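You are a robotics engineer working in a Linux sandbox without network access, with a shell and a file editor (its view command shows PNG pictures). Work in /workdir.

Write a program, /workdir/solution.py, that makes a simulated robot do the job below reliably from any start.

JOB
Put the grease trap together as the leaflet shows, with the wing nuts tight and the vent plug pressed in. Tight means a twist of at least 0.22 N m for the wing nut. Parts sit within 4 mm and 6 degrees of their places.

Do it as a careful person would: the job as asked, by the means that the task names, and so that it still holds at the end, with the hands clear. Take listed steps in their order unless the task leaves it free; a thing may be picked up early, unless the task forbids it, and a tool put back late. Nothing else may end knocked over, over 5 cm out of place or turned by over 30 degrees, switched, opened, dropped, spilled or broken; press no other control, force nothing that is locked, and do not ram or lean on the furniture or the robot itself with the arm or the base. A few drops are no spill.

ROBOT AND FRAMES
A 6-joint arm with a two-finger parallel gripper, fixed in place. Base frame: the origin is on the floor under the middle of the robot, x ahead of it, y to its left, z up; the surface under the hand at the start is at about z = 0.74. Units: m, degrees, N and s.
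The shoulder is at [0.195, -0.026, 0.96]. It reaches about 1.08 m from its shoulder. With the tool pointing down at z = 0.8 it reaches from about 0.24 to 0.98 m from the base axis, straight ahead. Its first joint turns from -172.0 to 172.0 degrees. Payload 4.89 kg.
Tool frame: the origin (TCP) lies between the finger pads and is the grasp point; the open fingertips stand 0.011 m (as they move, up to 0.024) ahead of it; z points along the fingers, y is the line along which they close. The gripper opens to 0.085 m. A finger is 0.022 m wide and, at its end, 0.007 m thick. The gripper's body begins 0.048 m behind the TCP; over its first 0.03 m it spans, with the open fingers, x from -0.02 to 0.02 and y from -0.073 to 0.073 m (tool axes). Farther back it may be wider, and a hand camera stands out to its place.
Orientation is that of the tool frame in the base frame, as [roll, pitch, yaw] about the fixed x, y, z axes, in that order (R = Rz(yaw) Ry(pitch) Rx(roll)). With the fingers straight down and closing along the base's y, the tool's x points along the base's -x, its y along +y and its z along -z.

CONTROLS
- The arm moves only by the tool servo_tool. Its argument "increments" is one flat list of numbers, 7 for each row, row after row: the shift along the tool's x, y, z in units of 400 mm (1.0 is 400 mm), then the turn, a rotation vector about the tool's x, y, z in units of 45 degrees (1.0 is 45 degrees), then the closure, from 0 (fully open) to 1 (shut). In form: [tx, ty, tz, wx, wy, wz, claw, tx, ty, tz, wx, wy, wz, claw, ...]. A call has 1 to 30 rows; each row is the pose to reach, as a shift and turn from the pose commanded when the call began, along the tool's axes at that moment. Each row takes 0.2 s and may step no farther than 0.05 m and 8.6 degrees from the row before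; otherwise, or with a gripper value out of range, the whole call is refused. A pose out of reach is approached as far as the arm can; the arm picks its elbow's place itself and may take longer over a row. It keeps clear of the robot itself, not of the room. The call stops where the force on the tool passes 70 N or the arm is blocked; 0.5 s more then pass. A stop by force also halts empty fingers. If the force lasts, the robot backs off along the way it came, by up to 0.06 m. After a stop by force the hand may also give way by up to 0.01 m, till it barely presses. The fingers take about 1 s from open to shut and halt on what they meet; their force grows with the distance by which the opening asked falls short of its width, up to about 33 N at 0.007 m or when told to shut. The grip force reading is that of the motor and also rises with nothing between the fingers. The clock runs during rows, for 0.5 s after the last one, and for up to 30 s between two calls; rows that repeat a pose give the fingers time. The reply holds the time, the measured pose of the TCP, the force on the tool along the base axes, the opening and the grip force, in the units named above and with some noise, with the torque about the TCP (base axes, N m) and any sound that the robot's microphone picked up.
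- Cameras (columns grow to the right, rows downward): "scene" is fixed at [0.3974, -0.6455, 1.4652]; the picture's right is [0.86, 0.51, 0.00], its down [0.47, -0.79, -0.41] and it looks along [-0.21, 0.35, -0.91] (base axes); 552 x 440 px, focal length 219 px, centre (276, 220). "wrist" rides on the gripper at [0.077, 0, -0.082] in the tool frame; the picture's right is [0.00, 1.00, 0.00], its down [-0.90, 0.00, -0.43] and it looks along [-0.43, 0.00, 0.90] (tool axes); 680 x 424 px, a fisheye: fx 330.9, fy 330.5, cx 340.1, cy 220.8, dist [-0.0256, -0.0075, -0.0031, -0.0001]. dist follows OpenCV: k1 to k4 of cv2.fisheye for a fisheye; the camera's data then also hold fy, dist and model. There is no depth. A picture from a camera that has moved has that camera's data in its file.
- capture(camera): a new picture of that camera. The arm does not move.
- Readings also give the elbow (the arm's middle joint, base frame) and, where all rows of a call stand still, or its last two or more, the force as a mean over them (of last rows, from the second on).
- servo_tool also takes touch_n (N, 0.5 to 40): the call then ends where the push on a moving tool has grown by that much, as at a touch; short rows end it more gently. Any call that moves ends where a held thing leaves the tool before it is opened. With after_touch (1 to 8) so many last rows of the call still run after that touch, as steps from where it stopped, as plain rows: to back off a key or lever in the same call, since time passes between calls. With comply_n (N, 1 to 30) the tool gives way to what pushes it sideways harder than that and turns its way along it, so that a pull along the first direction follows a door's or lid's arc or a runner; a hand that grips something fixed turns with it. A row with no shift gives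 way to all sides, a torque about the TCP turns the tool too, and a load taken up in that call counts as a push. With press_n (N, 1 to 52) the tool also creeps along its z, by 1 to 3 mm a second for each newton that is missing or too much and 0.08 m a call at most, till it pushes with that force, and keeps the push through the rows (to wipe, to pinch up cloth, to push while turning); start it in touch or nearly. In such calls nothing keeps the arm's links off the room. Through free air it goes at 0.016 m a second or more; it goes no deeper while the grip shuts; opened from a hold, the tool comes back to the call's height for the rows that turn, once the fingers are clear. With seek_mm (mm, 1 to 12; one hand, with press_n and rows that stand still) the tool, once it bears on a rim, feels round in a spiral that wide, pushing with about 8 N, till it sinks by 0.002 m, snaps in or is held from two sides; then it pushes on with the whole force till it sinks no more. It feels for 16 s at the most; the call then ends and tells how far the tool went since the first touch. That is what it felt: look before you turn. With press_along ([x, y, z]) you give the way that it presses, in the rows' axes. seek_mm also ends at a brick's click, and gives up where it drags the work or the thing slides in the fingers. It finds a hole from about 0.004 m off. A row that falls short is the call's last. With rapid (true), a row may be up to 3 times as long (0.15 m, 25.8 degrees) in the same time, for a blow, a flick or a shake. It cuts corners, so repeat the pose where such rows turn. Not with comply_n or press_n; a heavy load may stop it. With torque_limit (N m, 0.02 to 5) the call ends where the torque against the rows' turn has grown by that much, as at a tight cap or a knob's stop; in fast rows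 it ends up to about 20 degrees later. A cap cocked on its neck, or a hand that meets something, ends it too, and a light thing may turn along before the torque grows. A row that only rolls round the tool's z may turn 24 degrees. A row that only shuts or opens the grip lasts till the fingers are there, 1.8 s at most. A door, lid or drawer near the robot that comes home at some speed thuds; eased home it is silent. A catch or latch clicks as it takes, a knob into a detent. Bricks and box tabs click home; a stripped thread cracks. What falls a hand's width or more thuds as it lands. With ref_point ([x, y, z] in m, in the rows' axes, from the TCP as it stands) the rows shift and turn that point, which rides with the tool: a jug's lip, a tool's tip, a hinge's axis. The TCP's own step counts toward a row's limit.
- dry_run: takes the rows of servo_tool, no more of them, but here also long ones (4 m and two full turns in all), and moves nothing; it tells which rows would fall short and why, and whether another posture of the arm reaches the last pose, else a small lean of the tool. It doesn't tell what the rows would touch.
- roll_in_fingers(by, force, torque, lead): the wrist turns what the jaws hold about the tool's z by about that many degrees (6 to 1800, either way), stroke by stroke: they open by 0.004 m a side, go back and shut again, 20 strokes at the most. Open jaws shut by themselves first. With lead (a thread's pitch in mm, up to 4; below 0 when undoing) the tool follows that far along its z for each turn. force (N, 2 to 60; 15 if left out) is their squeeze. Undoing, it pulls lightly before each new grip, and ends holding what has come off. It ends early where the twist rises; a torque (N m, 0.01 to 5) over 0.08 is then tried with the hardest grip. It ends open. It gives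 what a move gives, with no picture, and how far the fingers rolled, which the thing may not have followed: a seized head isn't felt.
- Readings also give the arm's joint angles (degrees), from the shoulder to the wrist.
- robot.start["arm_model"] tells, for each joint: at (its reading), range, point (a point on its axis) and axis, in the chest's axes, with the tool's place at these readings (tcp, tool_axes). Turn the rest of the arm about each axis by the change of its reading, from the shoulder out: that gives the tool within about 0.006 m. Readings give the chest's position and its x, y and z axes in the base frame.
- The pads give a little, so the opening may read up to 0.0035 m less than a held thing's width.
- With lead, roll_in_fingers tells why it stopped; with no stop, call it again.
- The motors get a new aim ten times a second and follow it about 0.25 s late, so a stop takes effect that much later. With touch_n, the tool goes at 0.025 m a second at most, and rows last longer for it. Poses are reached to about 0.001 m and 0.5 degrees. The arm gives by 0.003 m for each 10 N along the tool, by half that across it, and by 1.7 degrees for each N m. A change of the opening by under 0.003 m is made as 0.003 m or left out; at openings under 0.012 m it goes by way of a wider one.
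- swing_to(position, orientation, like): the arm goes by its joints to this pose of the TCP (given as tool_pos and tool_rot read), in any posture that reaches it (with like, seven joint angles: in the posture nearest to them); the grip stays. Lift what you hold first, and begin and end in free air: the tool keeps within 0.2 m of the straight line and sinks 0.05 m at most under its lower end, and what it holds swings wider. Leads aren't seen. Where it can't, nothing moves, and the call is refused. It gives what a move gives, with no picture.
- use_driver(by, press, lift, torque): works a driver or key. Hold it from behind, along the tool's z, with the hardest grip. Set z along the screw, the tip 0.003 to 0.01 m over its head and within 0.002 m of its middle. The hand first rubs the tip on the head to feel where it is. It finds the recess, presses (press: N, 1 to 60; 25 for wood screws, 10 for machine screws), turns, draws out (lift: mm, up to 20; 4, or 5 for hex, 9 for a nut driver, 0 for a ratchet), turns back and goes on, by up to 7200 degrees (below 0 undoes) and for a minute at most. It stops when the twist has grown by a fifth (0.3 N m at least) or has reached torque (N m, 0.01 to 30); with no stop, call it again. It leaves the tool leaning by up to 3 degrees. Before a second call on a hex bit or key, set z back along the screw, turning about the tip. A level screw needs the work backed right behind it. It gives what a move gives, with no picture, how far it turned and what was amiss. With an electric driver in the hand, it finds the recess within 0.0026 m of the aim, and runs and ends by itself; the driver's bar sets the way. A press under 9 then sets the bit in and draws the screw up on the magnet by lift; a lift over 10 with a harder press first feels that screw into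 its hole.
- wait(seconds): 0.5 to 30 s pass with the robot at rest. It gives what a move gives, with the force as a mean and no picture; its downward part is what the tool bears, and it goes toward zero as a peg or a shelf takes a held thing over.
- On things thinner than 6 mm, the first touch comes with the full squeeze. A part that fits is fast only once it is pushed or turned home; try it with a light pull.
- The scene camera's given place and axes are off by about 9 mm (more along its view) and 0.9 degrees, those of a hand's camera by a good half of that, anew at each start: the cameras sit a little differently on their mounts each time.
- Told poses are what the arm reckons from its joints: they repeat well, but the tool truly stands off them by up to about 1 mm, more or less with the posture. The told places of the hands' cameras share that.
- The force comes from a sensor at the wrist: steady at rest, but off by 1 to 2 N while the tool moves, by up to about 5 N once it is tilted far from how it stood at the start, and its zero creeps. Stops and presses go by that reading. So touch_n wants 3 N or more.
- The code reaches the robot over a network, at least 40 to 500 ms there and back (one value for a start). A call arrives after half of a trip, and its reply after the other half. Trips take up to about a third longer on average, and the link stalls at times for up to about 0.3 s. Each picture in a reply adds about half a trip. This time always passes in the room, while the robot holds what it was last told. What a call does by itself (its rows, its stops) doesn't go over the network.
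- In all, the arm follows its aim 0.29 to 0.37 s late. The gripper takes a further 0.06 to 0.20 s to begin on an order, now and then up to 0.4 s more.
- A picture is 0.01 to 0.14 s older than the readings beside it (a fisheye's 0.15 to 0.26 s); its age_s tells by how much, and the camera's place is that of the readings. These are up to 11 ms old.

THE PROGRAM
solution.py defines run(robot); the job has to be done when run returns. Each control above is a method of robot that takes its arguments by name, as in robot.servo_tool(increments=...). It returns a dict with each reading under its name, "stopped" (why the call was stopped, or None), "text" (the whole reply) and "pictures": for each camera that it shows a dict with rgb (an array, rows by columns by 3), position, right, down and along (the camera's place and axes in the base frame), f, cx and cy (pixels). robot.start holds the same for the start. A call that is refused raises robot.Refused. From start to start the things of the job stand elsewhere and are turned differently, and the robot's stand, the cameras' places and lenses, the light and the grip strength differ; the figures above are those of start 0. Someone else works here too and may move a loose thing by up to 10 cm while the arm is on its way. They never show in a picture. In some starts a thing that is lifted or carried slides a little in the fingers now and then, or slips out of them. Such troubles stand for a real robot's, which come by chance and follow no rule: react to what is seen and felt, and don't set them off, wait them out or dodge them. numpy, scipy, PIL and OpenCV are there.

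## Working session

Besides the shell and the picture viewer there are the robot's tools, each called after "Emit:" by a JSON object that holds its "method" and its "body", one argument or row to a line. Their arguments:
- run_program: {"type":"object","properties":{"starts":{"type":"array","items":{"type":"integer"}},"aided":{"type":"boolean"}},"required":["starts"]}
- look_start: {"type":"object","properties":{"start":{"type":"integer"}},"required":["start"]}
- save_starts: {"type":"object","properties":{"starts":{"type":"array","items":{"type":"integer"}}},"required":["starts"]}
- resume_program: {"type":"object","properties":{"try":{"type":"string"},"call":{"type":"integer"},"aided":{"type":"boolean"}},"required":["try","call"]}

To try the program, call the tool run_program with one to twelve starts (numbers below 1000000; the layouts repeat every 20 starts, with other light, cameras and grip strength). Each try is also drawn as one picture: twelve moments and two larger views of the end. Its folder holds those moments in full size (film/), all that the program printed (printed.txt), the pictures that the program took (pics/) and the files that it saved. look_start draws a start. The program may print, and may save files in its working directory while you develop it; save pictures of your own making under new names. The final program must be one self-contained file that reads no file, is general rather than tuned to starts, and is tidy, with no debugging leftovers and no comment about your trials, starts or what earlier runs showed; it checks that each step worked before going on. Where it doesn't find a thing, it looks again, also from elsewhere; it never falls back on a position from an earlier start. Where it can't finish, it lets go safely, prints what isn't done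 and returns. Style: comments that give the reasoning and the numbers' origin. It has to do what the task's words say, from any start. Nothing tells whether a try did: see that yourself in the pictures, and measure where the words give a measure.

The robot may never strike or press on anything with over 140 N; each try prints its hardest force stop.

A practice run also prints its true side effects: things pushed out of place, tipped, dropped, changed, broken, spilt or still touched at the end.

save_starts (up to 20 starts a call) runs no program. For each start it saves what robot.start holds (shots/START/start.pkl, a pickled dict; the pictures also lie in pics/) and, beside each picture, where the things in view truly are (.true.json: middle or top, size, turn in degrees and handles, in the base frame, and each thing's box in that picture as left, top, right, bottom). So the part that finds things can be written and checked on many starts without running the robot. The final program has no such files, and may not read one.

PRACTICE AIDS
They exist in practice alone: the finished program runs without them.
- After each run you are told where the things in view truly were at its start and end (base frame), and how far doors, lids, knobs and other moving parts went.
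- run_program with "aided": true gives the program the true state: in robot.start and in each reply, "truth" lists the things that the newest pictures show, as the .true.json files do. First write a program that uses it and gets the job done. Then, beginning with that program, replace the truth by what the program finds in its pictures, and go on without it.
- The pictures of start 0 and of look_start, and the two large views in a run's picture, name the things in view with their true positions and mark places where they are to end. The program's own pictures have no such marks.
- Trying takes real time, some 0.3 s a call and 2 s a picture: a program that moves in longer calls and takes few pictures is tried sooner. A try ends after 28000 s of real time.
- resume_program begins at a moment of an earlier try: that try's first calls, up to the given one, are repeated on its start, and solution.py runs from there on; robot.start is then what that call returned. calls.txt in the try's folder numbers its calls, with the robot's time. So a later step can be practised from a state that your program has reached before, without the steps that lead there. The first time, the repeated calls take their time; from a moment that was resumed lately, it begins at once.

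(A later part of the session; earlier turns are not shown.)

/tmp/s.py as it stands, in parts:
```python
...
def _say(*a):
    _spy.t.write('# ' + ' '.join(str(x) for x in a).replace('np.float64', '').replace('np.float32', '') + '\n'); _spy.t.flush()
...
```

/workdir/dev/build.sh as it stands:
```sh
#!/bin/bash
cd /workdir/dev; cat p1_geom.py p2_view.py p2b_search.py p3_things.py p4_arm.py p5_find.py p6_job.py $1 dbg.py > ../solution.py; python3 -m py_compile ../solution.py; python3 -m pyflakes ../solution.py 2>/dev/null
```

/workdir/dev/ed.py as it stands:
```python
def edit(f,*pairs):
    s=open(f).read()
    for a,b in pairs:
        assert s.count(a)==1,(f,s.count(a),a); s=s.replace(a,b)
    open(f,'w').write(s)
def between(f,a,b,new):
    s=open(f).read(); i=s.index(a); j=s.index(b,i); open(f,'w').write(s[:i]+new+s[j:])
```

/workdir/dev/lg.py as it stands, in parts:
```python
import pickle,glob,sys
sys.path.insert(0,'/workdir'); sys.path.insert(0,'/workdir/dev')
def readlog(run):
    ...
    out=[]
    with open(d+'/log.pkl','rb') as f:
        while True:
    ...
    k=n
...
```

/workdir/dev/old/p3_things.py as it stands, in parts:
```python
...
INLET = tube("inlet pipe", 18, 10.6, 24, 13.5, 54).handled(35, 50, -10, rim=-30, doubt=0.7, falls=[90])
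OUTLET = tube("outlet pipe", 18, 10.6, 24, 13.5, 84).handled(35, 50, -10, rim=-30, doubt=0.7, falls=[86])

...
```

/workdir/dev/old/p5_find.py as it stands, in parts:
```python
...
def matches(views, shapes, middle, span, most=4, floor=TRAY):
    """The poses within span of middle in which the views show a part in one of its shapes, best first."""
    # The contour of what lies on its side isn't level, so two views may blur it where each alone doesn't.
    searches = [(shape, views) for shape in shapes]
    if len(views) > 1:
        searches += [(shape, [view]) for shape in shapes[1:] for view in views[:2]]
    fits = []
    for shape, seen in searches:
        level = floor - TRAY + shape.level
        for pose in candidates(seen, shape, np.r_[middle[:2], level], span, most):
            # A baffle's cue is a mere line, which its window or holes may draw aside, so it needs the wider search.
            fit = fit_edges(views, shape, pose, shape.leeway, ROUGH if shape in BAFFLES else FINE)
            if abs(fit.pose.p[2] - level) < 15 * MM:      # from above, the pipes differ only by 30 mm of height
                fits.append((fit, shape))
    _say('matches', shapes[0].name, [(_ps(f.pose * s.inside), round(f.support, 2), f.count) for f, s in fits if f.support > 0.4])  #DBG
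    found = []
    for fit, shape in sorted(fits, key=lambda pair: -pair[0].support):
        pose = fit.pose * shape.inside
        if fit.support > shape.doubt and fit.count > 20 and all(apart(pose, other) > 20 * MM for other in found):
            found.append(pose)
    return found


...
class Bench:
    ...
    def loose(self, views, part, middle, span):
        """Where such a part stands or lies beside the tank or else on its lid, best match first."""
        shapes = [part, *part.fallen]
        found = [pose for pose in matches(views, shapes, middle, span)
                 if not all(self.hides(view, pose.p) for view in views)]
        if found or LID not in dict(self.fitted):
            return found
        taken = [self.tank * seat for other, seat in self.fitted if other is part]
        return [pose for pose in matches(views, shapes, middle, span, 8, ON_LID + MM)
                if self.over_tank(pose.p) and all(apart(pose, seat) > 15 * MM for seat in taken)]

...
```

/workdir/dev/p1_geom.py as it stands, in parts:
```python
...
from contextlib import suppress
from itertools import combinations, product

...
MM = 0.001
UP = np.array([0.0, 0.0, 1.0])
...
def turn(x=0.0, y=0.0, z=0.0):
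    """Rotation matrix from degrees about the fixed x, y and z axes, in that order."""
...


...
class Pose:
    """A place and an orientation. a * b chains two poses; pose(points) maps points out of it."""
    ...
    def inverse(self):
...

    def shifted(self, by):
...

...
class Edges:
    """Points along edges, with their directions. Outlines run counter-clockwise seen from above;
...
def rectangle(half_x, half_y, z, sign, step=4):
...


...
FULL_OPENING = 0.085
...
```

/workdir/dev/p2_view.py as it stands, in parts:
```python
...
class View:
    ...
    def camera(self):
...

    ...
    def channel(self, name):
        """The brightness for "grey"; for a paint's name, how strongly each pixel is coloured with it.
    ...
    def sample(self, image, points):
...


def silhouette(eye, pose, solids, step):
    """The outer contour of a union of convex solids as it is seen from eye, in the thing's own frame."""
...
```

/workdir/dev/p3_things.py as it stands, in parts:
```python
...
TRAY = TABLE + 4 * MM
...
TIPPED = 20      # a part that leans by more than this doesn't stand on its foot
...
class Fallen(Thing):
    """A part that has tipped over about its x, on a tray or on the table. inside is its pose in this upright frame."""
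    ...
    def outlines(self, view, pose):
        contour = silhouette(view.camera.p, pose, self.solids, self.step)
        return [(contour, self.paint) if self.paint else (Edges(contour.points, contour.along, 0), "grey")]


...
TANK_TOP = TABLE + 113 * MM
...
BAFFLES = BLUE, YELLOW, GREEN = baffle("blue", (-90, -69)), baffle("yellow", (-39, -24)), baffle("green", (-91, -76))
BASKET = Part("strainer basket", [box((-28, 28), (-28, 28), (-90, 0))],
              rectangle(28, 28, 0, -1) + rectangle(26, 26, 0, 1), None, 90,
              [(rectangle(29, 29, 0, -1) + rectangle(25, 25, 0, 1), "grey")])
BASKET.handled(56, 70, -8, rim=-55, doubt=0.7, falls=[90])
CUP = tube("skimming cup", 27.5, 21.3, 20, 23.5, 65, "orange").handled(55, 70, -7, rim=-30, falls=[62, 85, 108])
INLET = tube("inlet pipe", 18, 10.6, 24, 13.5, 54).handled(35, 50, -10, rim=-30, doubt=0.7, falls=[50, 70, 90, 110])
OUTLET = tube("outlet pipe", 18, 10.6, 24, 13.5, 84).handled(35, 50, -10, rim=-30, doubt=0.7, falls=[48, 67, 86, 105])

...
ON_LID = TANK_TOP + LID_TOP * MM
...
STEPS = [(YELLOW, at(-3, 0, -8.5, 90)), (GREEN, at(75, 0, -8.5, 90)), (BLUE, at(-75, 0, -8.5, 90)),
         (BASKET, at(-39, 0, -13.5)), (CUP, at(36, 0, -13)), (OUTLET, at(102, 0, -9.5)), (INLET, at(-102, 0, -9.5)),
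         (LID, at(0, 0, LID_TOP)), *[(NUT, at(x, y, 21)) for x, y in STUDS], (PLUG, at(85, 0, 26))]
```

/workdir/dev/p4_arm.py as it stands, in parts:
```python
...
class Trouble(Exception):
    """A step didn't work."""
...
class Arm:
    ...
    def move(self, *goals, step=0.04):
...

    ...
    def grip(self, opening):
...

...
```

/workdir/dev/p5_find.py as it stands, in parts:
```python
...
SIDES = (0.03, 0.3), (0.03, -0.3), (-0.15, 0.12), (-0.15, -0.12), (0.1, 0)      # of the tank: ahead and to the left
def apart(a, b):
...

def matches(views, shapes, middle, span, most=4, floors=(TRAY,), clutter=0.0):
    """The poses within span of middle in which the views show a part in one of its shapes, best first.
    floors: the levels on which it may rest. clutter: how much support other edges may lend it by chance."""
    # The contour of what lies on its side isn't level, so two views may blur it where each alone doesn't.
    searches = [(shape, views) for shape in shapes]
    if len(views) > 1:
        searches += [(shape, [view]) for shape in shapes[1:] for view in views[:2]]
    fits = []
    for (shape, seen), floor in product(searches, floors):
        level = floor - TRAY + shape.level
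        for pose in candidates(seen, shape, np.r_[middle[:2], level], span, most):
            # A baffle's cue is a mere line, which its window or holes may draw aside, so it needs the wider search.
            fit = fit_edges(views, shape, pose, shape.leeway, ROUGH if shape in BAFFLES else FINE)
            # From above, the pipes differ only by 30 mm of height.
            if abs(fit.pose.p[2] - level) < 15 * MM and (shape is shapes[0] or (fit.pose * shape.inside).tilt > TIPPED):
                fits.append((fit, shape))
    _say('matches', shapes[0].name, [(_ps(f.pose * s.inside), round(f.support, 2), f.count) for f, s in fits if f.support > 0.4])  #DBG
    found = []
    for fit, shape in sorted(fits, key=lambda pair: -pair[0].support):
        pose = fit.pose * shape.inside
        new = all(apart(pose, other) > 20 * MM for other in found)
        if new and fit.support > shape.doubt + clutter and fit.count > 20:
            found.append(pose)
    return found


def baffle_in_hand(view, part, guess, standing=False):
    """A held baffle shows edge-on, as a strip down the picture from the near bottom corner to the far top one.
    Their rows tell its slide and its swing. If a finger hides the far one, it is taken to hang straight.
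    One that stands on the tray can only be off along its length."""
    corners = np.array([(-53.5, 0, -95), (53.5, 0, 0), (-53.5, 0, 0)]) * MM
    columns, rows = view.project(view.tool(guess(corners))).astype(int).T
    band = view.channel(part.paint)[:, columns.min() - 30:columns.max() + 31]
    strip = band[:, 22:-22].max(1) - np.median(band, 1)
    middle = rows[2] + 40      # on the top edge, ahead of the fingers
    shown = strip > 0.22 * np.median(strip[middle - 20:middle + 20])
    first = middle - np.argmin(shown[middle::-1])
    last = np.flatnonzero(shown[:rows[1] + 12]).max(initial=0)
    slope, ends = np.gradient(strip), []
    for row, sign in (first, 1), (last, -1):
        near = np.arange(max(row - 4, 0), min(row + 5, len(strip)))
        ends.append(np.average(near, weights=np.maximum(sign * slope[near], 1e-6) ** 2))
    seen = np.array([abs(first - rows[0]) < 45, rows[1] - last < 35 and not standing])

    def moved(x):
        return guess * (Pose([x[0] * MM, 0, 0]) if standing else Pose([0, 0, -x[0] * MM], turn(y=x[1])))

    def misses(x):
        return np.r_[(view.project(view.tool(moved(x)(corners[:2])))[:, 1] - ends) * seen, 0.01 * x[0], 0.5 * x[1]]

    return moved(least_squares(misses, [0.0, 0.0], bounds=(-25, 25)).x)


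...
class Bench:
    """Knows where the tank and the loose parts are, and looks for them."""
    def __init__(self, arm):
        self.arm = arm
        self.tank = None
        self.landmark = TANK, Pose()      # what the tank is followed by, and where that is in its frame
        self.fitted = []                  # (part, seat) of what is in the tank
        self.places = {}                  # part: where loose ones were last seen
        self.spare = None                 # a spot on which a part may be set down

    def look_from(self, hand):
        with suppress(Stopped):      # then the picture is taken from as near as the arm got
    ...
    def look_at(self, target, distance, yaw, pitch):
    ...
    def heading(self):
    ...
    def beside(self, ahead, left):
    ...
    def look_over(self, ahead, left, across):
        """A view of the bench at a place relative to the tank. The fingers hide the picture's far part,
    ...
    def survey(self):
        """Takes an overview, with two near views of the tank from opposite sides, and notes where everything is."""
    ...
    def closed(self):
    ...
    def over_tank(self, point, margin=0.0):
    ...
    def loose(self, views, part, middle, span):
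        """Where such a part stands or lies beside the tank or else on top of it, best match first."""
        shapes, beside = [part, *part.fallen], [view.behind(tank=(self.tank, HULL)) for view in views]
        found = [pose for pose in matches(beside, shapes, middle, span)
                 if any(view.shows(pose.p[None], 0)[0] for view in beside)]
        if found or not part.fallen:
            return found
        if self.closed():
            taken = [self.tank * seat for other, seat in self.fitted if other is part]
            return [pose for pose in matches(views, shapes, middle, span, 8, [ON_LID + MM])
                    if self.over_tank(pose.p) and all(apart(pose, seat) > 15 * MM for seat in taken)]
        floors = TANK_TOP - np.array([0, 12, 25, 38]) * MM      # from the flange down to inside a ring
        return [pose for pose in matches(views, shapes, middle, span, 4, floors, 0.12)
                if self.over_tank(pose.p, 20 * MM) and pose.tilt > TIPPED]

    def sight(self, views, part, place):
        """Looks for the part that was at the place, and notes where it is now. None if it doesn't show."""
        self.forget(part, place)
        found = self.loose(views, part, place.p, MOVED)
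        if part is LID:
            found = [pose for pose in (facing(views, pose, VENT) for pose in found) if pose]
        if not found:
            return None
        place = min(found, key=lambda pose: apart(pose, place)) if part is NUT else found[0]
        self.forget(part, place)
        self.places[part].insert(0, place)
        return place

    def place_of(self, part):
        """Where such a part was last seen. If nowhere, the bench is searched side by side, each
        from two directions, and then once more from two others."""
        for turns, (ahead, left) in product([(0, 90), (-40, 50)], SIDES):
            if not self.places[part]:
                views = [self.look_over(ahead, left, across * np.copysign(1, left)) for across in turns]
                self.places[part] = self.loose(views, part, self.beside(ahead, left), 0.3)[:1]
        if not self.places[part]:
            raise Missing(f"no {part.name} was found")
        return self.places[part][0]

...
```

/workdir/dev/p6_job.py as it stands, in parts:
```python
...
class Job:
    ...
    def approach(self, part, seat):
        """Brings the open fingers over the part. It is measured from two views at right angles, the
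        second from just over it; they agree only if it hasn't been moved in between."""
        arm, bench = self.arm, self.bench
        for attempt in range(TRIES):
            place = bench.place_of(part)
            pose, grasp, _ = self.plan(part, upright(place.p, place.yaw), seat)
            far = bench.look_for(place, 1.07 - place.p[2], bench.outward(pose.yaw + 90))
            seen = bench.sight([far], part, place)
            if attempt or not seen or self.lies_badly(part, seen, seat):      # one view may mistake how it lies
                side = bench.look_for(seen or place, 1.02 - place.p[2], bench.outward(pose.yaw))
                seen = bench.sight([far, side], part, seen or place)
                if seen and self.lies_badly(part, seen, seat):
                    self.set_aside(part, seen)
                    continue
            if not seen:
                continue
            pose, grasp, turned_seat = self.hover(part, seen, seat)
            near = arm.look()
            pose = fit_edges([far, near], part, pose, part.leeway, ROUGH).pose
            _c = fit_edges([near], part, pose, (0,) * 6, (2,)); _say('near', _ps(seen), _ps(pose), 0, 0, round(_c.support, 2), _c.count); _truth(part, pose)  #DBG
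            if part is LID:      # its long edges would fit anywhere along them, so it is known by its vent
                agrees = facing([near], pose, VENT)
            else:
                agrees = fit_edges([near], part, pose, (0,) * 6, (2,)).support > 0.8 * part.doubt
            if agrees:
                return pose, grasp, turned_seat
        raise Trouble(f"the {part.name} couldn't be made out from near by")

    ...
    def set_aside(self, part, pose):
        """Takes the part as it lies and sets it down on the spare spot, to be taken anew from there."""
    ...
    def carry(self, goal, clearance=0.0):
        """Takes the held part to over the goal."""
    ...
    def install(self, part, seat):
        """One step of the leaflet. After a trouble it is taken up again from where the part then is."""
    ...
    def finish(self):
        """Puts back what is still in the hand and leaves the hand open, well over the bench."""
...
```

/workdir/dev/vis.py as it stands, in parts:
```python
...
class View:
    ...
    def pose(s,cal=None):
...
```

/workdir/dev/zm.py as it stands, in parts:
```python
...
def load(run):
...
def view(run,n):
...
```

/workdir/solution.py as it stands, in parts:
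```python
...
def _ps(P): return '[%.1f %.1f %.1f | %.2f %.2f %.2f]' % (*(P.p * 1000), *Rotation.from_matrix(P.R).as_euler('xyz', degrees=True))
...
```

```bash
cd /workdir/dev; python3 - <<'EOF'
from ed import *
edit('p3_things.py',
("falls=[62, 85, 108])","falls=[66, 85, 104])"),
("falls=[50, 70, 90, 110])","falls=[90])"),
("falls=[48, 67, 86, 105])","falls=[86])"))
between('p5_find.py',"        if found or not part.fallen:","    def sight(",
'''        if found or not self.closed():
            return found
        taken = [self.tank * seat for other, seat in self.fitted if other is part]
        return [pose for pose in matches(views, shapes, middle, span, 8, [ON_LID + MM])
                if self.over_tank(pose.p) and all(apart(pose, seat) > 15 * MM for seat in taken)]

    def in_tank(self, part, place):
        """Where a part that was lost at the place lies in the open tank, if it does. It may rest on anything
        from the flange down to a ring. Only near views tell it from the many edges there."""
        if self.closed() or not part.fallen or not self.over_tank(place.p, 60 * MM):
            return None
        middle = self.tank([np.clip(self.tank.inverse()(place.p)[0], -0.1, 0.1), 0, 0])
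        views = [self.look_at(middle, 0.23, self.heading() + k, -10) for k in (-110, 0, 110)]
        shapes = [part, *(Fallen(part, tilt) for tilt in (45, 65, 85, 105))]
        self.places[part] = [pose for pose in matches(views, shapes, middle, 0.16, 4, TANK_TOP - np.arange(4) * 12 * MM)
                             if self.over_tank(pose.p, 20 * MM) and pose.tilt > TIPPED][:1]
        return next(iter(self.places[part]), None)

''')
edit('p5_find.py',
('''floors=(TRAY,), clutter=0.0):
    """The poses within span of middle in which the views show a part in one of its shapes, best first.
    floors: the levels on which it may rest. clutter: how much support other edges may lend it by chance."""
''','''floors=(TRAY,)):
    """The poses within span of middle in which the views show a part in one of its shapes, on one
    of the floors, best first."""
'''),
('''        new = all(apart(pose, other) > 20 * MM for other in found)
        if new and fit.support > shape.doubt + clutter and fit.count > 20:
''','''        if fit.support > shape.doubt and fit.count > 20 and all(apart(pose, other) > 20 * MM for other in found):
'''),
("or else on top of it, best","or else on its lid, best"),
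('''        from two directions, and then once more from two others."""
        for turns, (ahead, left) in product([(0, 90), (-40, 50)], SIDES):
            if not self.places[part]:
                views = [self.look_over(ahead, left, across * np.copysign(1, left)) for across in turns]
                self.places[part] = self.loose(views, part, self.beside(ahead, left), 0.3)[:1]
''','''        from two directions, and then once more from two others. A search goes on where the last one
        ended, so that something that merely looks like the part can't hold it up."""
        for _ in range(2 * len(SIDES)):
            if not self.places[part]:
                turns, (ahead, left) = next(self.sides)
                views = [self.look_over(ahead, left, across * np.copysign(1, left)) for across in turns]
                self.places[part] = self.loose(views, part, self.beside(ahead, left), 0.3)[:1]
'''),
('''        self.spare = None                 # a spot on which a part may be set down
''','''        self.spare = None                 # a spot on which a part may be set down
        self.sides = cycle(product([(0, 90), (-40, 50)], SIDES))
'''))
edit('p1_geom.py',("import combinations, product","import combinations, cycle, product"))
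edit('p6_job.py',
('''            if not seen:
                continue
''','''            if not seen:
                if lying := bench.in_tank(part, place):
                    self.set_aside(part, lying)
                continue
'''))
EOF
./build.sh; cat > t55.py <<'EOF'
from zm import *
from solution import *
S._say=lambda *a:said.append(a)
run='028_start244'; tank=load(run)[2]
b=Bench(None); b.tank=tank
for ns in [(105,107),(109,111),(113,115),(117,119),(121,123),(125,127),(129,131),(133,135),(137,139),(141,143),(145,147),(149,151),(149,153)]:
    said=[]
    r=b.loose([view(run,n) for n in ns],BASKET,np.array([.45,-.417,0]),0.25)
    print(ns,[S._ps(x*Pose(-UP*.045)) for x in r],sorted([(float(x[1]),x[2],x[0]) for x in said[0][2]])[::-1][:3])
EOF
python3 t55.py
```

```text
(105, 107) [] [(0.54, 239, '[449.9 -400.4 769.7 | 91.12 0.42 -177.14]')]
(109, 111) [] [(0.73, 56, '[420.1 -510.2 768.9 | 97.61 7.08 -168.38]')]
(113, 115) ['[449.1 -412.3 764.4 | 80.84 -3.12 -176.27]', '[447.2 -412.6 759.6 | 94.03 -0.73 3.22]'] [(0.86, 288, '[446.6 -367.9 771.5 | 80.84 -3.12 -176.27]'), (0.77, 288, '[449.8 -457.4 756.4 | 94.03 -0.73 3.22]'), (0.5, 248, '[444.9 -531.4 762.1 | 88.02 -0.49 -67.47]')]
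(117, 119) ['[451.5 -440.3 769.8 | 87.32 -1.50 4.51]'] [(0.61, 112, '[455.0 -485.1 771.9 | 87.32 -1.50 4.51]'), (0.61, 112, '[455.0 -485.1 771.9 | 87.32 -1.50 4.51]'), (0.54, 128, '[594.5 -222.2 771.8 | 89.05 5.06 85.57]')]
(121, 123) ['[451.1 -424.6 766.1 | 87.90 0.36 -176.54]'] [(0.72, 288, '[448.4 -379.7 767.8 | 87.90 0.36 -176.54]'), (0.72, 288, '[448.4 -379.7 767.8 | 87.90 0.36 -176.54]'), (0.47, 288, '[451.5 -385.3 756.0 | 97.82 7.93 -173.93]')]
(125, 127) ['[453.5 -417.5 765.6 | 91.33 -11.55 -179.92]'] [(0.7, 238, '[453.2 -372.5 764.6 | 91.33 -11.55 -179.92]'), (0.46, 288, '[653.1 -441.5 765.0 | 94.56 -5.15 -67.06]'), (0.45, 248, '[653.5 -441.8 763.7 | 94.46 -4.90 -67.11]')]
(129, 131) [] [(0.5, 107, '[173.0 -342.6 762.6 | 99.35 -6.80 -82.85]')]
(133, 135) ['[451.9 -413.3 760.4 | 89.47 1.13 -177.50]'] [(0.81, 288, '[450.0 -368.3 760.8 | 89.47 1.13 -177.50]'), (0.69, 264, '[449.3 -354.4 757.9 | 91.14 1.21 -177.12]'), (0.49, 216, '[442.3 -418.0 829.2 | 0.00 0.00 2.66]')]
(137, 139) ['[449.8 -435.5 774.2 | 94.68 -2.49 -177.09]'] [(0.62, 156, '[447.3 -390.7 770.5 | 94.68 -2.49 -177.09]'), (0.47, 153, '[452.8 -409.4 742.8 | 123.81 1.01 179.47]'), (0.44, 145, '[536.3 -221.7 766.0 | 94.78 4.25 81.73]')]
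(141, 143) ['[452.8 -425.4 767.9 | 88.94 5.70 -177.20]'] [(0.64, 288, '[450.5 -380.4 768.7 | 88.94 5.70 -177.20]'), (0.62, 288, '[450.8 -377.0 765.8 | 96.45 5.53 -177.70]'), (0.62, 288, '[450.7 -377.2 766.5 | 95.85 5.60 -177.74]')]
(145, 147) [] [(0.49, 144, '[275.5 -442.9 772.3 | 91.93 -18.13 88.48]'), (0.41, 288, '[683.6 -423.7 775.4 | 88.56 10.42 112.93]')]
(149, 151) ['[450.4 -416.1 769.3 | 88.42 0.76 -177.66]'] [(0.85, 181, '[448.5 -371.1 770.6 | 88.42 0.76 -177.66]'), (0.85, 181, '[448.5 -371.1 770.6 | 88.42 0.76 -177.66]'), (0.44, 288, '[448.9 -525.4 771.6 | 91.84 -6.79 -66.75]')]
(149, 153) ['[448.4 -417.8 767.1 | 89.20 -0.82 -177.84]'] [(0.79, 163, '[446.7 -372.8 767.8 | 89.20 -0.82 -177.84]'), (0.7, 158, '[436.1 -376.4 756.3 | 95.11 -15.91 -177.22]'), (0.47, 144, '[244.3 -267.2 768.9 | 90.54 -3.04 -179.96]')]
```

```bash
cd /workdir/dev; python3 zm.py 4 60 3 028_start244:105,107,113,115,121,123,125,127,133,135,141,143:450,-417,768
```

```text
(no output)
```

View /workdir/v/a.png

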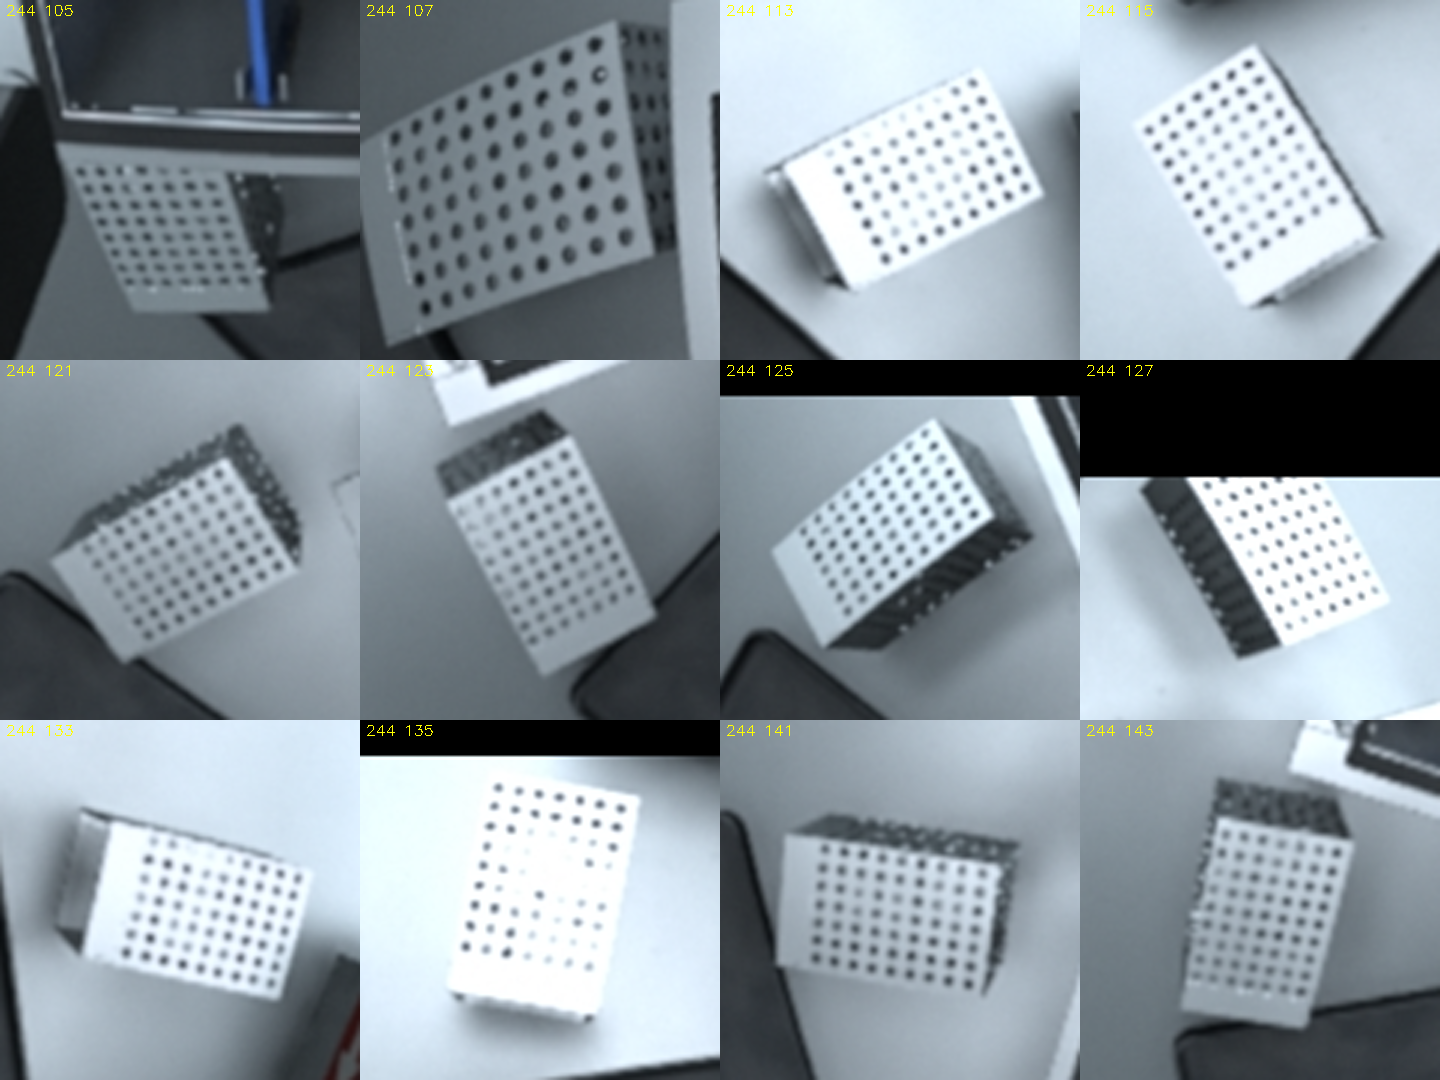

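```bash
cd /workdir/dev; python3 - <<'EOF'
from ed import *
edit('p5_find.py',
('''def baffle_in_hand(''','''def mouth_first(views, pose):
    """A lying basket has the same outline either way round, but by its mouth its side has no holes."""
    band = np.array([(x, 28, z) for x in range(-22, 23) for z in range(-12, -4)]) * MM
    ends = pose, pose * Pose(-UP * BASKET.height, turn(y=180))
    _say('mouth', [[round(float(view.sample(view.channel("grey"), end(band)).std()), 1) for view in views] for end in ends])  #DBG
    return min(ends, key=lambda end: sum(view.sample(view.channel("grey"), end(band)).std() for view in views))


def baffle_in_hand('''),
('''    for fit, shape in sorted(fits, key=lambda pair: -pair[0].support):
        pose = fit.pose * shape.inside
''','''    for fit, shape in sorted(fits, key=lambda pair: -pair[0].support):
        pose = fit.pose * shape.inside
        if shapes[0] is BASKET and pose.tilt > TIPPED and fit.support > shape.doubt:
            pose = mouth_first(views, pose)
'''))
EOF
cat > x10.py <<'EOF'

# practice only: drops the basket, the cup and the pipes over or by the tank, and lets the program recover
def run(robot):
    rng = np.random.default_rng(int(abs(robot.start['pictures']['wrist']['rgb'].sum()) % 100000))
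    job = Job(robot); arm, bench = job.arm, job.bench
    put = job.put
    bench.survey()
    for part, seat in STEPS[:7]:
        def drop(seat):
            job.put = put
            a, r = rng.uniform(0, 2 * np.pi), rng.uniform(0.012, 0.05) + 0.02 * (part is BASKET)
            job.carry((bench.tank * seat).shifted(np.array([np.cos(a), np.sin(a), 0]) * r))
            _say('DROP', part.name, _ps(bench.tank.inverse() * arm.pose * job.held))
            arm.grip(min(FULL_OPENING, part.width + 6 * MM)); arm.move(arm.aim); arm.grip(0)
            raise Trouble('dropped')
        if part not in BAFFLES: job.put = drop
        try:
            job.install(part, seat); _say('DONE', part.name)
        except Trouble as e:
            if job.part: _say('FAILED held', part.name, e); break
            seen = {}
            for a in (0.03, 0.2, 0), (0.03, -0.2, 0), (0.03, 0, 90):
                bench.look_over(*a)
                for t in _spy.truth or []:
                    if part.name in t['name']: seen[tuple(t['centre'])] = (_ps(bench.tank.inverse() * Pose(t['centre']))[:22], t['centre'], t['tilt'])
            _say('FAILED', part.name, e, list(seen.values()))
            if part in BAFFLES: break
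    job.finish()
EOF
./build.sh x10.py; python3 t55.py | cut -c1-110
```

```text
(105, 107) [] [(0.54, 239, '[449.9 -400.4 769.7 | 91.12 0.42 -177.14]')]
(109, 111) [] [(0.73, 56, '[420.1 -510.2 768.9 | 97.61 7.08 -168.38]')]
(113, 115) ['[449.1 -412.3 764.4 | 99.16 3.12 3.73]'] [(0.86, 288, '[446.6 -367.9 771.5 | 80.84 -3.12 -176.27]
(117, 119) [] [(0.61, 112, '[455.0 -485.1 771.9 | 87.32 -1.50 4.51]'), (0.61, 112, '[455.0 -485.1 771.9 | 87.3
(121, 123) ['[451.1 -424.6 766.1 | 87.90 0.36 -176.54]'] [(0.72, 288, '[448.4 -379.7 767.8 | 87.90 0.36 -176.5
(125, 127) ['[453.5 -417.5 765.6 | 88.67 11.55 0.08]'] [(0.7, 238, '[453.2 -372.5 764.6 | 91.33 -11.55 -179.92
(129, 131) [] [(0.5, 107, '[173.0 -342.6 762.6 | 99.35 -6.80 -82.85]')]
(133, 135) ['[451.9 -413.3 760.4 | 90.53 -1.13 2.50]'] [(0.81, 288, '[450.0 -368.3 760.8 | 89.47 1.13 -177.50]
(137, 139) ['[449.8 -435.5 774.2 | 85.32 2.49 2.91]'] [(0.62, 156, '[447.3 -390.7 770.5 | 94.68 -2.49 -177.09]
(141, 143) ['[452.8 -425.4 767.9 | 88.94 5.70 -177.20]', '[452.1 -421.7 770.9 | 83.55 -5.53 2.30]'] [(0.64, 28
(145, 147) [] [(0.49, 144, '[275.5 -442.9 772.3 | 91.93 -18.13 88.48]'), (0.41, 288, '[683.6 -423.7 775.4 | 88
(149, 151) ['[450.4 -416.1 769.3 | 91.58 -0.76 2.34]'] [(0.85, 181, '[448.5 -371.1 770.6 | 88.42 0.76 -177.66]
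(149, 153) ['[448.4 -417.8 767.1 | 90.80 0.82 2.16]'] [(0.79, 163, '[446.7 -372.8 767.8 | 89.20 -0.82 -177.84]
```

```bash
cd /workdir/dev; python3 - <<'EOF'
from ed import *
edit('p3_things.py',
('''        contour = silhouette(view.camera.p, pose, self.solids, self.step)
        return [(contour, self.paint) if self.paint else (Edges(contour.points, contour.along, 0), "grey")]
''','''        contour = silhouette(view.camera.p, pose, self.solids, self.step) + self.marks
        return [(contour, self.paint) if self.paint else (Edges(contour.points, contour.along, 0), "grey")]
'''),
('''doubt=0.7, falls=[90])
CUP =''','''doubt=0.7, falls=[90])
BASKET.fallen[0].marks = rectangle(28, 45, 28, 0, 2)      # the side that then faces up
BASKET.fallen[0].cues = [(BASKET.fallen[0].marks, "grey")]
CUP ='''))
between('p5_find.py','    band = np.array([(x, 28, z)','def baffle_in_hand(',
'''    band = np.array([(x, 28, z) for z in range(-13, -2) for x in range(-22, 23)]) * MM

    def roughness(end):
        return sum(view.sample(view.channel("grey"), end(band)).reshape(11, -1).std(1).mean() for view in views)

    _say('mouth', round(roughness(pose), 1), round(roughness(pose * Pose(-UP * BASKET.height, turn(y=180))), 1))  #DBG
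    return min(pose, pose * Pose(-UP * BASKET.height, turn(y=180)), key=roughness)


''')
EOF
./build.sh x10.py; sed -i 's/said\[0\]\[2\]\])\[::-1\]\[:3\])/said[0][2]])[::-1][:1],said[1:2])/' t55.py; python3 t55.py | cut -c1-230
```

```text
(105, 107) ['[450.4 -415.9 769.4 | 90.06 0.11 2.69]', '[258.3 -314.8 760.9 | 90.54 3.84 -89.89]'] [(0.96, 397, '[448.3 -370.9 769.4 | 89.94 -0.11 -177.31]')] [('mouth', np.float32(29.8), np.float32(3.4))]
(109, 111) [] [(0.55, 133, '[467.0 -553.3 764.4 | 90.78 -3.05 21.97]')] []
(113, 115) ['[450.6 -416.3 767.5 | 90.81 -0.58 2.44]'] [(0.83, 580, '[448.7 -371.3 768.1 | 89.19 0.58 -177.56]')] [('mouth', np.float32(31.5), np.float32(0.8))]
(117, 119) ['[450.4 -411.0 774.3 | 90.64 -0.86 2.75]', '[254.8 -308.8 773.5 | 95.29 3.68 -177.25]'] [(0.95, 211, '[448.2 -366.1 774.8 | 89.36 0.86 -177.25]')] [('mouth', np.float32(8.4), np.float32(2.0))]
(121, 123) ['[450.4 -417.8 767.1 | 88.71 -0.22 2.31]'] [(0.94, 580, '[448.6 -372.8 766.1 | 91.29 0.22 -177.69]')] [('mouth', np.float32(26.0), np.float32(5.5))]
(125, 127) ['[450.1 -417.0 768.2 | 89.20 1.05 2.68]', '[293.6 -329.4 777.5 | 91.67 -10.69 -1.72]'] [(0.88, 476, '[452.2 -461.9 768.8 | 89.21 1.06 2.68]')] [('mouth', np.float32(23.0), np.float32(2.5))]
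(129, 131) [] [(0.47, 290, '[316.2 -258.1 768.9 | 92.04 -1.11 88.33]')] []
(133, 135) ['[451.8 -413.9 762.4 | 92.65 -1.26 2.49]', '[451.6 -439.2 761.3 | 94.78 -0.34 -179.64]'] [(0.77, 580, '[453.8 -458.8 760.3 | 92.65 -1.26 2.49]')] [('mouth', np.float32(4.1), np.float32(29.6))]
(137, 139) ['[514.4 -393.2 768.8 | 78.10 11.18 -79.96]', '[433.8 -436.5 767.4 | 88.88 2.82 -88.04]'] [(0.93, 307, '[452.0 -460.5 770.5 | 90.20 0.20 2.70]')] [('mouth', np.float32(45.9), np.float32(44.9))]
(141, 143) ['[450.5 -418.3 766.4 | 88.47 -0.98 2.85]'] [(0.88, 580, '[448.3 -373.4 765.2 | 91.53 0.98 -177.15]')] [('mouth', np.float32(29.7), np.float32(11.8))]
(145, 147) ['[450.4 -416.6 768.7 | 89.53 1.11 2.69]'] [(0.94, 295, '[448.3 -371.6 768.4 | 90.47 -1.11 -177.31]')] [('mouth', np.float32(12.2), np.float32(2.7))]
(149, 151) ['[450.0 -416.3 768.8 | 91.12 0.39 2.44]', '[260.2 -535.8 767.8 | 83.31 -12.08 4.42]'] [(0.84, 431, '[451.9 -461.3 767.9 | 91.12 0.39 2.44]')] [('mouth', np.float32(21.3), np.float32(3.0))]
(149, 153) ['[449.0 -419.0 765.7 | 87.42 1.59 3.11]'] [(0.86, 347, '[451.6 -463.8 767.7 | 87.68 1.52 3.13]')] [('mouth', np.float32(26.4), np.float32(1.1))]
```

```bash
cd /workdir/dev; python3 - <<'EOF'
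from ed import *
edit('p3_things.py',
('''BASKET.fallen[0].marks = rectangle(28, 45, 28, 0, 2)      # the side that then faces up
BASKET.fallen[0].cues = [(BASKET.fallen[0].marks, "grey")]
''','''LYING_BASKET = BASKET.fallen[0]      # it shows best by the side that faces up
LYING_BASKET.marks = rectangle(28, 45, 28, 0, 2)
LYING_BASKET.cues, LYING_BASKET.doubt = [(LYING_BASKET.marks, "grey")], 0.75
'''))
edit('p5_find.py',("[part, *(Fallen(part, tilt) for tilt in (45, 65, 85, 105))]","[part, *part.fallen, *(Fallen(part, tilt) for tilt in (45, 65, 110))]"))
EOF
./build.sh x10.py
```

```text
(no output)
```

Emit:
{"method": "run_program", "body": {
  "starts": [120,248,249,250,251,252],
  "aided": true
}}

```text
start 120: the program ran to its end; ended at 3680 s after 1508 calls; force stops 0; side effects: none; picture: runs/030_start120/film.png
truly, at the start (base frame, m): grease trap tank middle [0.356, -0.631, 0.806], turned -137.0 degrees; blue baffle middle [0.22, -0.901, 0.791], turned -51.0 degrees; yellow baffle middle [0.144, -0.808, 0.791], turned -51.0 degrees; green baffle middle [0.182, -0.854, 0.791], turned -51.0 degrees; strainer basket middle [0.109, -0.726, 0.789], turned -141.0 degrees; skimming cup middle [0.028, -0.793, 0.776], turned -141.0 degrees; inlet pipe middle [0.118, -0.965, 0.771], turned -141.0 degrees; outlet pipe middle [0.064, -0.9, 0.786], turned -141.0 degrees; trap lid middle [0.696, -0.358, 0.771], turned 12.0 degrees; wing nut middle [0.352, -0.459, 0.751], turned 45.0 degrees
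truly, at the end (base frame, m): grease trap tank middle [0.356, -0.631, 0.806], turned -137.0 degrees; blue baffle middle [0.411, -0.581, 0.797], turned 43.0 degrees; yellow baffle middle [0.358, -0.63, 0.797], turned 43.0 degrees; green baffle middle [0.301, -0.683, 0.798], turned 43.0 degrees; strainer basket middle [0.378, -0.597, 0.818], turned -136.0 degrees; skimming cup middle [0.284, -0.689, 0.863], turned 109.0 degrees; inlet pipe middle [0.429, -0.562, 0.817], turned -58.0 degrees; outlet pipe middle [0.304, -0.73, 0.801], turned -174.0 degrees; trap lid middle [0.696, -0.358, 0.771], turned 12.0 degrees; wing nut middle [0.352, -0.459, 0.751], turned 45.0 degrees; wing nut middle [0.487, -0.44, 0.754], turned -133.0 degrees; wing nut middle [0.531, -0.481, 0.754], turned -133.0 degrees; wing nut middle [0.574, -0.522, 0.754], turned -133.0 degrees; vent plug middle [0.618, -0.563, 0.758], turned -133.0 degrees; grease trap parts tray middle [0.585, -0.423, 0.748], turned -133.0 degrees; grease trap leaflet middle [0.634, -0.806, 0.873], turned -136.0 degrees

start 248: the program ran to its end; ended at 1052 s after 405 calls; force stops 0; side effects: none; picture: runs/030_start248/film.png
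truly, at the start (base frame, m): grease trap tank middle [0.638, -0.103, 0.806], turned -38.0 degrees; blue baffle middle [0.817, -0.405, 0.791], turned -4.0 degrees; yellow baffle middle [0.698, -0.396, 0.791], turned -4.0 degrees; green baffle middle [0.758, -0.4, 0.791], turned -4.0 degrees; strainer basket middle [0.615, -0.364, 0.789], turned -94.0 degrees; skimming cup middle [0.607, -0.469, 0.776], turned -94.0 degrees; inlet pipe middle [0.793, -0.523, 0.771], turned -94.0 degrees; outlet pipe middle [0.708, -0.517, 0.786], turned -94.0 degrees; trap lid middle [0.814, 0.304, 0.771], turned -5.0 degrees; wing nut middle [0.5, 0.159, 0.751], turned -143.0 degrees; wing nut middle [0.665, 0.13, 0.754], turned -90.0 degrees; wing nut middle [0.725, 0.13, 0.754], turned -90.0 degrees; wing nut middle [0.785, 0.13, 0.754], turned -90.0 degrees; vent plug middle [0.845, 0.13, 0.758], turned -90.0 degrees
truly, at the end (base frame, m): grease trap tank middle [0.637, -0.108, 0.806], turned -40.0 degrees; blue baffle middle [0.58, -0.058, 0.798], turned 140.0 degrees; yellow baffle middle [0.634, -0.106, 0.798], turned 140.0 degrees; green baffle middle [0.693, -0.156, 0.797], turned 140.0 degrees; strainer basket middle [0.618, -0.089, 0.863], turned -177.0 degrees; skimming cup middle [0.681, -0.119, 0.852], turned -45.0 degrees; inlet pipe middle [0.374, 0.108, 0.757], turned 130.0 degrees; outlet pipe middle [0.714, -0.174, 0.802], turned 67.0 degrees; trap lid middle [0.814, 0.304, 0.771], turned -5.0 degrees; wing nut middle [0.665, 0.13, 0.754], turned -90.0 degrees; wing nut middle [0.725, 0.13, 0.754], turned -90.0 degrees; wing nut middle [0.785, 0.13, 0.754], turned -90.0 degrees; vent plug middle [0.845, 0.13, 0.758], turned -90.0 degrees; grease trap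 leaflet middle [1.003, -0.112, 0.873], turned -88.0 degrees

start 249: the program ran to its end; ended at 705 s after 249 calls; force stops 0; side effects: none; picture: runs/030_start249/film.png
truly, at the start (base frame, m): grease trap tank middle [0.542, 0.472, 0.806], turned -111.0 degrees; blue baffle middle [0.799, 0.364, 0.791], turned 41.0 degrees; yellow baffle middle [0.709, 0.285, 0.791], turned 41.0 degrees; green baffle middle [0.754, 0.324, 0.791], turned 41.0 degrees; strainer basket middle [0.628, 0.248, 0.789], turned -49.0 degrees; skimming cup middle [0.697, 0.169, 0.776], turned -49.0 degrees; inlet pipe middle [0.867, 0.264, 0.771], turned -49.0 degrees; outlet pipe middle [0.803, 0.208, 0.786], turned -49.0 degrees; trap lid middle [0.338, 0.863, 0.771], turned 6.0 degrees; wing nut middle [0.293, 0.485, 0.751], turned 178.0 degrees; wing nut middle [0.378, 0.633, 0.754], turned -45.0 degrees; wing nut middle [0.421, 0.675, 0.754], turned -45.0 degrees; wing nut middle [0.463, 0.718, 0.754], turned -45.0 degrees; vent plug middle [0.505, 0.76, 0.758], turned -45.0 degrees; grease trap parts tray middle [0.742, 0.254, 0.752], turned -49.0 degrees
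truly, at the end (base frame, m): grease trap tank middle [0.542, 0.472, 0.806], turned -111.0 degrees; blue baffle middle [0.569, 0.542, 0.797], turned 69.0 degrees; yellow baffle middle [0.543, 0.475, 0.797], turned 69.0 degrees; green baffle middle [0.516, 0.401, 0.798], turned 69.0 degrees; strainer basket middle [0.522, 0.428, 0.865], turned -43.0 degrees; skimming cup middle [0.61, 0.239, 0.776], turned -25.0 degrees; inlet pipe middle [0.867, 0.264, 0.771], turned -49.0 degrees; outlet pipe middle [0.803, 0.208, 0.786], turned -49.0 degrees; trap lid middle [0.338, 0.863, 0.771], turned 6.0 degrees; wing nut middle [0.293, 0.485, 0.751], turned 178.0 degrees; wing nut middle [0.378, 0.633, 0.754], turned -45.0 degrees; wing nut middle [0.421, 0.675, 0.754], turned -45.0 degrees; wing nut middle [0.463, 0.718, 0.754], turned -45.0 degrees; vent plug middle [0.505, 0.76, 0.758], turned -45.0 degrees; grease trap parts tray middle [0.742, 0.254, 0.752], turned -49.0 degrees

start 250: the program ran to its end; ended at 4838 s after 1843 calls; force stops 0; side effects: none; picture: runs/030_start250/film.png
truly, at the start (base frame, m): grease trap tank middle [0.557, 0.006, 0.806], turned 9.0 degrees; blue baffle middle [0.668, -0.232, 0.791], turned 8.0 degrees; yellow baffle middle [0.549, -0.247, 0.791], turned 8.0 degrees; green baffle middle [0.608, -0.24, 0.791], turned 8.0 degrees; strainer basket middle [0.461, -0.234, 0.789], turned -82.0 degrees; skimming cup middle [0.475, -0.338, 0.776], turned -82.0 degrees; inlet pipe middle [0.669, -0.352, 0.771], turned -82.0 degrees; outlet pipe middle [0.585, -0.364, 0.786], turned -82.0 degrees; trap lid middle [0.565, 0.389, 0.771], turned -9.0 degrees; wing nut middle [0.485, 0.188, 0.754], turned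 -160.0 degrees; wing nut middle [0.555, 0.234, 0.754], turned -89.0 degrees; wing nut middle [0.615, 0.236, 0.754], turned -89.0 degrees; wing nut middle [0.675, 0.237, 0.754], turned -89.0 degrees; vent plug middle [0.735, 0.239, 0.758], turned -89.0 degrees; grease trap parts tray middle [0.56, -0.291, 0.752], turned -82.0 degrees
truly, at the end (base frame, m): grease trap tank middle [0.557, 0.006, 0.806], turned 9.0 degrees; blue baffle middle [0.482, -0.007, 0.797], turned 9.0 degrees; yellow baffle middle [0.554, 0.004, 0.797], turned 9.0 degrees; green baffle middle [0.63, 0.016, 0.797], turned 9.0 degrees; strainer basket middle [0.503, -0.002, 0.865], turned 9.0 degrees; skimming cup middle [0.592, 0.01, 0.807], turned -131.0 degrees; inlet pipe middle [0.39, -0.011, 0.768], turned 19.0 degrees; outlet pipe middle [0.648, 0.061, 0.856], turned -23.0 degrees; trap lid middle [0.565, 0.389, 0.771], turned -9.0 degrees; wing nut middle [0.485, 0.188, 0.754], turned -160.0 degrees; wing nut middle [0.555, 0.234, 0.754], turned -89.0 degrees; wing nut middle [0.615, 0.236, 0.754], turned -89.0 degrees; wing nut middle [0.675, 0.237, 0.754], turned -89.0 degrees; vent plug middle [0.735, 0.239, 0.758], turned -89.0 degrees; grease trap leaflet middle [0.929, -0.002, 0.873], turned -90.0 degrees

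start 251: the program ran to its end; ended at 4034 s after 1624 calls; force stops 0; side effects: none; picture: runs/030_start251/film.png
truly, at the start (base frame, m): grease trap tank middle [0.436, 0.476, 0.806], turned 58.0 degrees; blue baffle middle [0.716, 0.341, 0.791], turned 53.0 degrees; yellow baffle middle [0.643, 0.245, 0.791], turned 53.0 degrees; green baffle middle [0.679, 0.293, 0.791], turned 53.0 degrees; strainer basket middle [0.572, 0.193, 0.789], turned -37.0 degrees; skimming cup middle [0.655, 0.129, 0.776], turned -37.0 degrees; inlet pipe middle [0.802, 0.256, 0.771], turned -37.0 degrees; outlet pipe middle [0.751, 0.188, 0.786], turned -37.0 degrees; trap lid middle [0.134, 0.753, 0.771], turned 46.0 degrees; wing nut middle [0.189, 0.385, 0.751], turned 73.0 degrees; wing nut middle [0.272, 0.598, 0.754], turned -45.0 degrees; wing nut middle [0.315, 0.64, 0.754], turned -45.0 degrees; wing nut middle [0.357, 0.682, 0.754], turned -45.0 degrees; vent plug middle [0.399, 0.725, 0.758], turned -45.0 degrees; grease trap leaflet middle [0.705, 0.651, 0.873], turned -44.0 degrees; grease trap parts tray middle [0.682, 0.222, 0.752], turned -37.0 degrees
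truly, at the end (base frame, m): grease trap tank middle [0.436, 0.476, 0.806], turned 58.0 degrees; blue baffle middle [0.396, 0.412, 0.798], turned 58.0 degrees; yellow baffle middle [0.434, 0.473, 0.798], turned 58.0 degrees; green baffle middle [0.476, 0.539, 0.797], turned 58.0 degrees; strainer basket middle [0.416, 0.442, 0.85], turned 58.0 degrees; skimming cup middle [0.455, 0.505, 0.807], turned 131.0 degrees; inlet pipe middle [0.412, 0.37, 0.844], turned 22.0 degrees; outlet pipe middle [0.516, 0.524, 0.861], turned 109.0 degrees; trap lid middle [0.134, 0.753, 0.771], turned 46.0 degrees; wing nut middle [0.189, 0.385, 0.751], turned 73.0 degrees; wing nut middle [0.272, 0.598, 0.754], turned -45.0 degrees; wing nut middle [0.315, 0.64, 0.754], turned -45.0 degrees; wing nut middle [0.357, 0.682, 0.754], turned -45.0 degrees; vent plug middle [0.399, 0.725, 0.758], turned -45.0 degrees; grease trap leaflet middle [0.705, 0.651, 0.873], turned -44.0 degrees; grease trap parts tray middle [0.258, 0.696, 0.748], turned -45.0 degrees

start 252: the program ran to its end; ended at 772 s after 261 calls; force stops 0; side effects: none; picture: runs/030_start252/film.png
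truly, at the start (base frame, m): grease trap tank middle [0.692, -0.055, 0.806], turned -170.0 degrees; blue baffle middle [0.81, -0.315, 0.791], turned 1.0 degrees; yellow baffle middle [0.69, -0.318, 0.791], turned 1.0 degrees; green baffle middle [0.75, -0.316, 0.791], turned 1.0 degrees; strainer basket middle [0.605, -0.295, 0.789], turned -89.0 degrees; skimming cup middle [0.607, -0.4, 0.776], turned -89.0 degrees; inlet pipe middle [0.798, -0.435, 0.771], turned -89.0 degrees; outlet pipe middle [0.713, -0.437, 0.786], turned -89.0 degrees; trap lid middle [0.783, 0.367, 0.771], turned 163.0 degrees; wing nut middle [0.611, 0.088, 0.751], turned 87.0 degrees; wing nut middle [0.68, 0.188, 0.754], turned -91.0 degrees; wing nut middle [0.74, 0.187, 0.754], turned -91.0 degrees; wing nut middle [0.8, 0.185, 0.754], turned -91.0 degrees; vent plug middle [0.86, 0.184, 0.758], turned -91.0 degrees; grease trap parts tray middle [0.742, 0.267, 0.748], turned -91.0 degrees
truly, at the end (base frame, m): grease trap tank middle [0.691, -0.055, 0.806], turned -170.0 degrees; blue baffle middle [0.765, -0.042, 0.797], turned 10.0 degrees; yellow baffle middle [0.695, -0.056, 0.798], turned 10.0 degrees; green baffle middle [0.618, -0.069, 0.798], turned 10.0 degrees; strainer basket middle [0.646, -0.069, 0.865], turned -115.0 degrees; skimming cup middle [0.586, -0.283, 0.776], turned -78.0 degrees; inlet pipe middle [0.798, -0.435, 0.771], turned -89.0 degrees; outlet pipe middle [0.713, -0.437, 0.786], turned -89.0 degrees; grease trap parts tray middle [0.696, -0.363, 0.752], turned -89.0 degrees
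```

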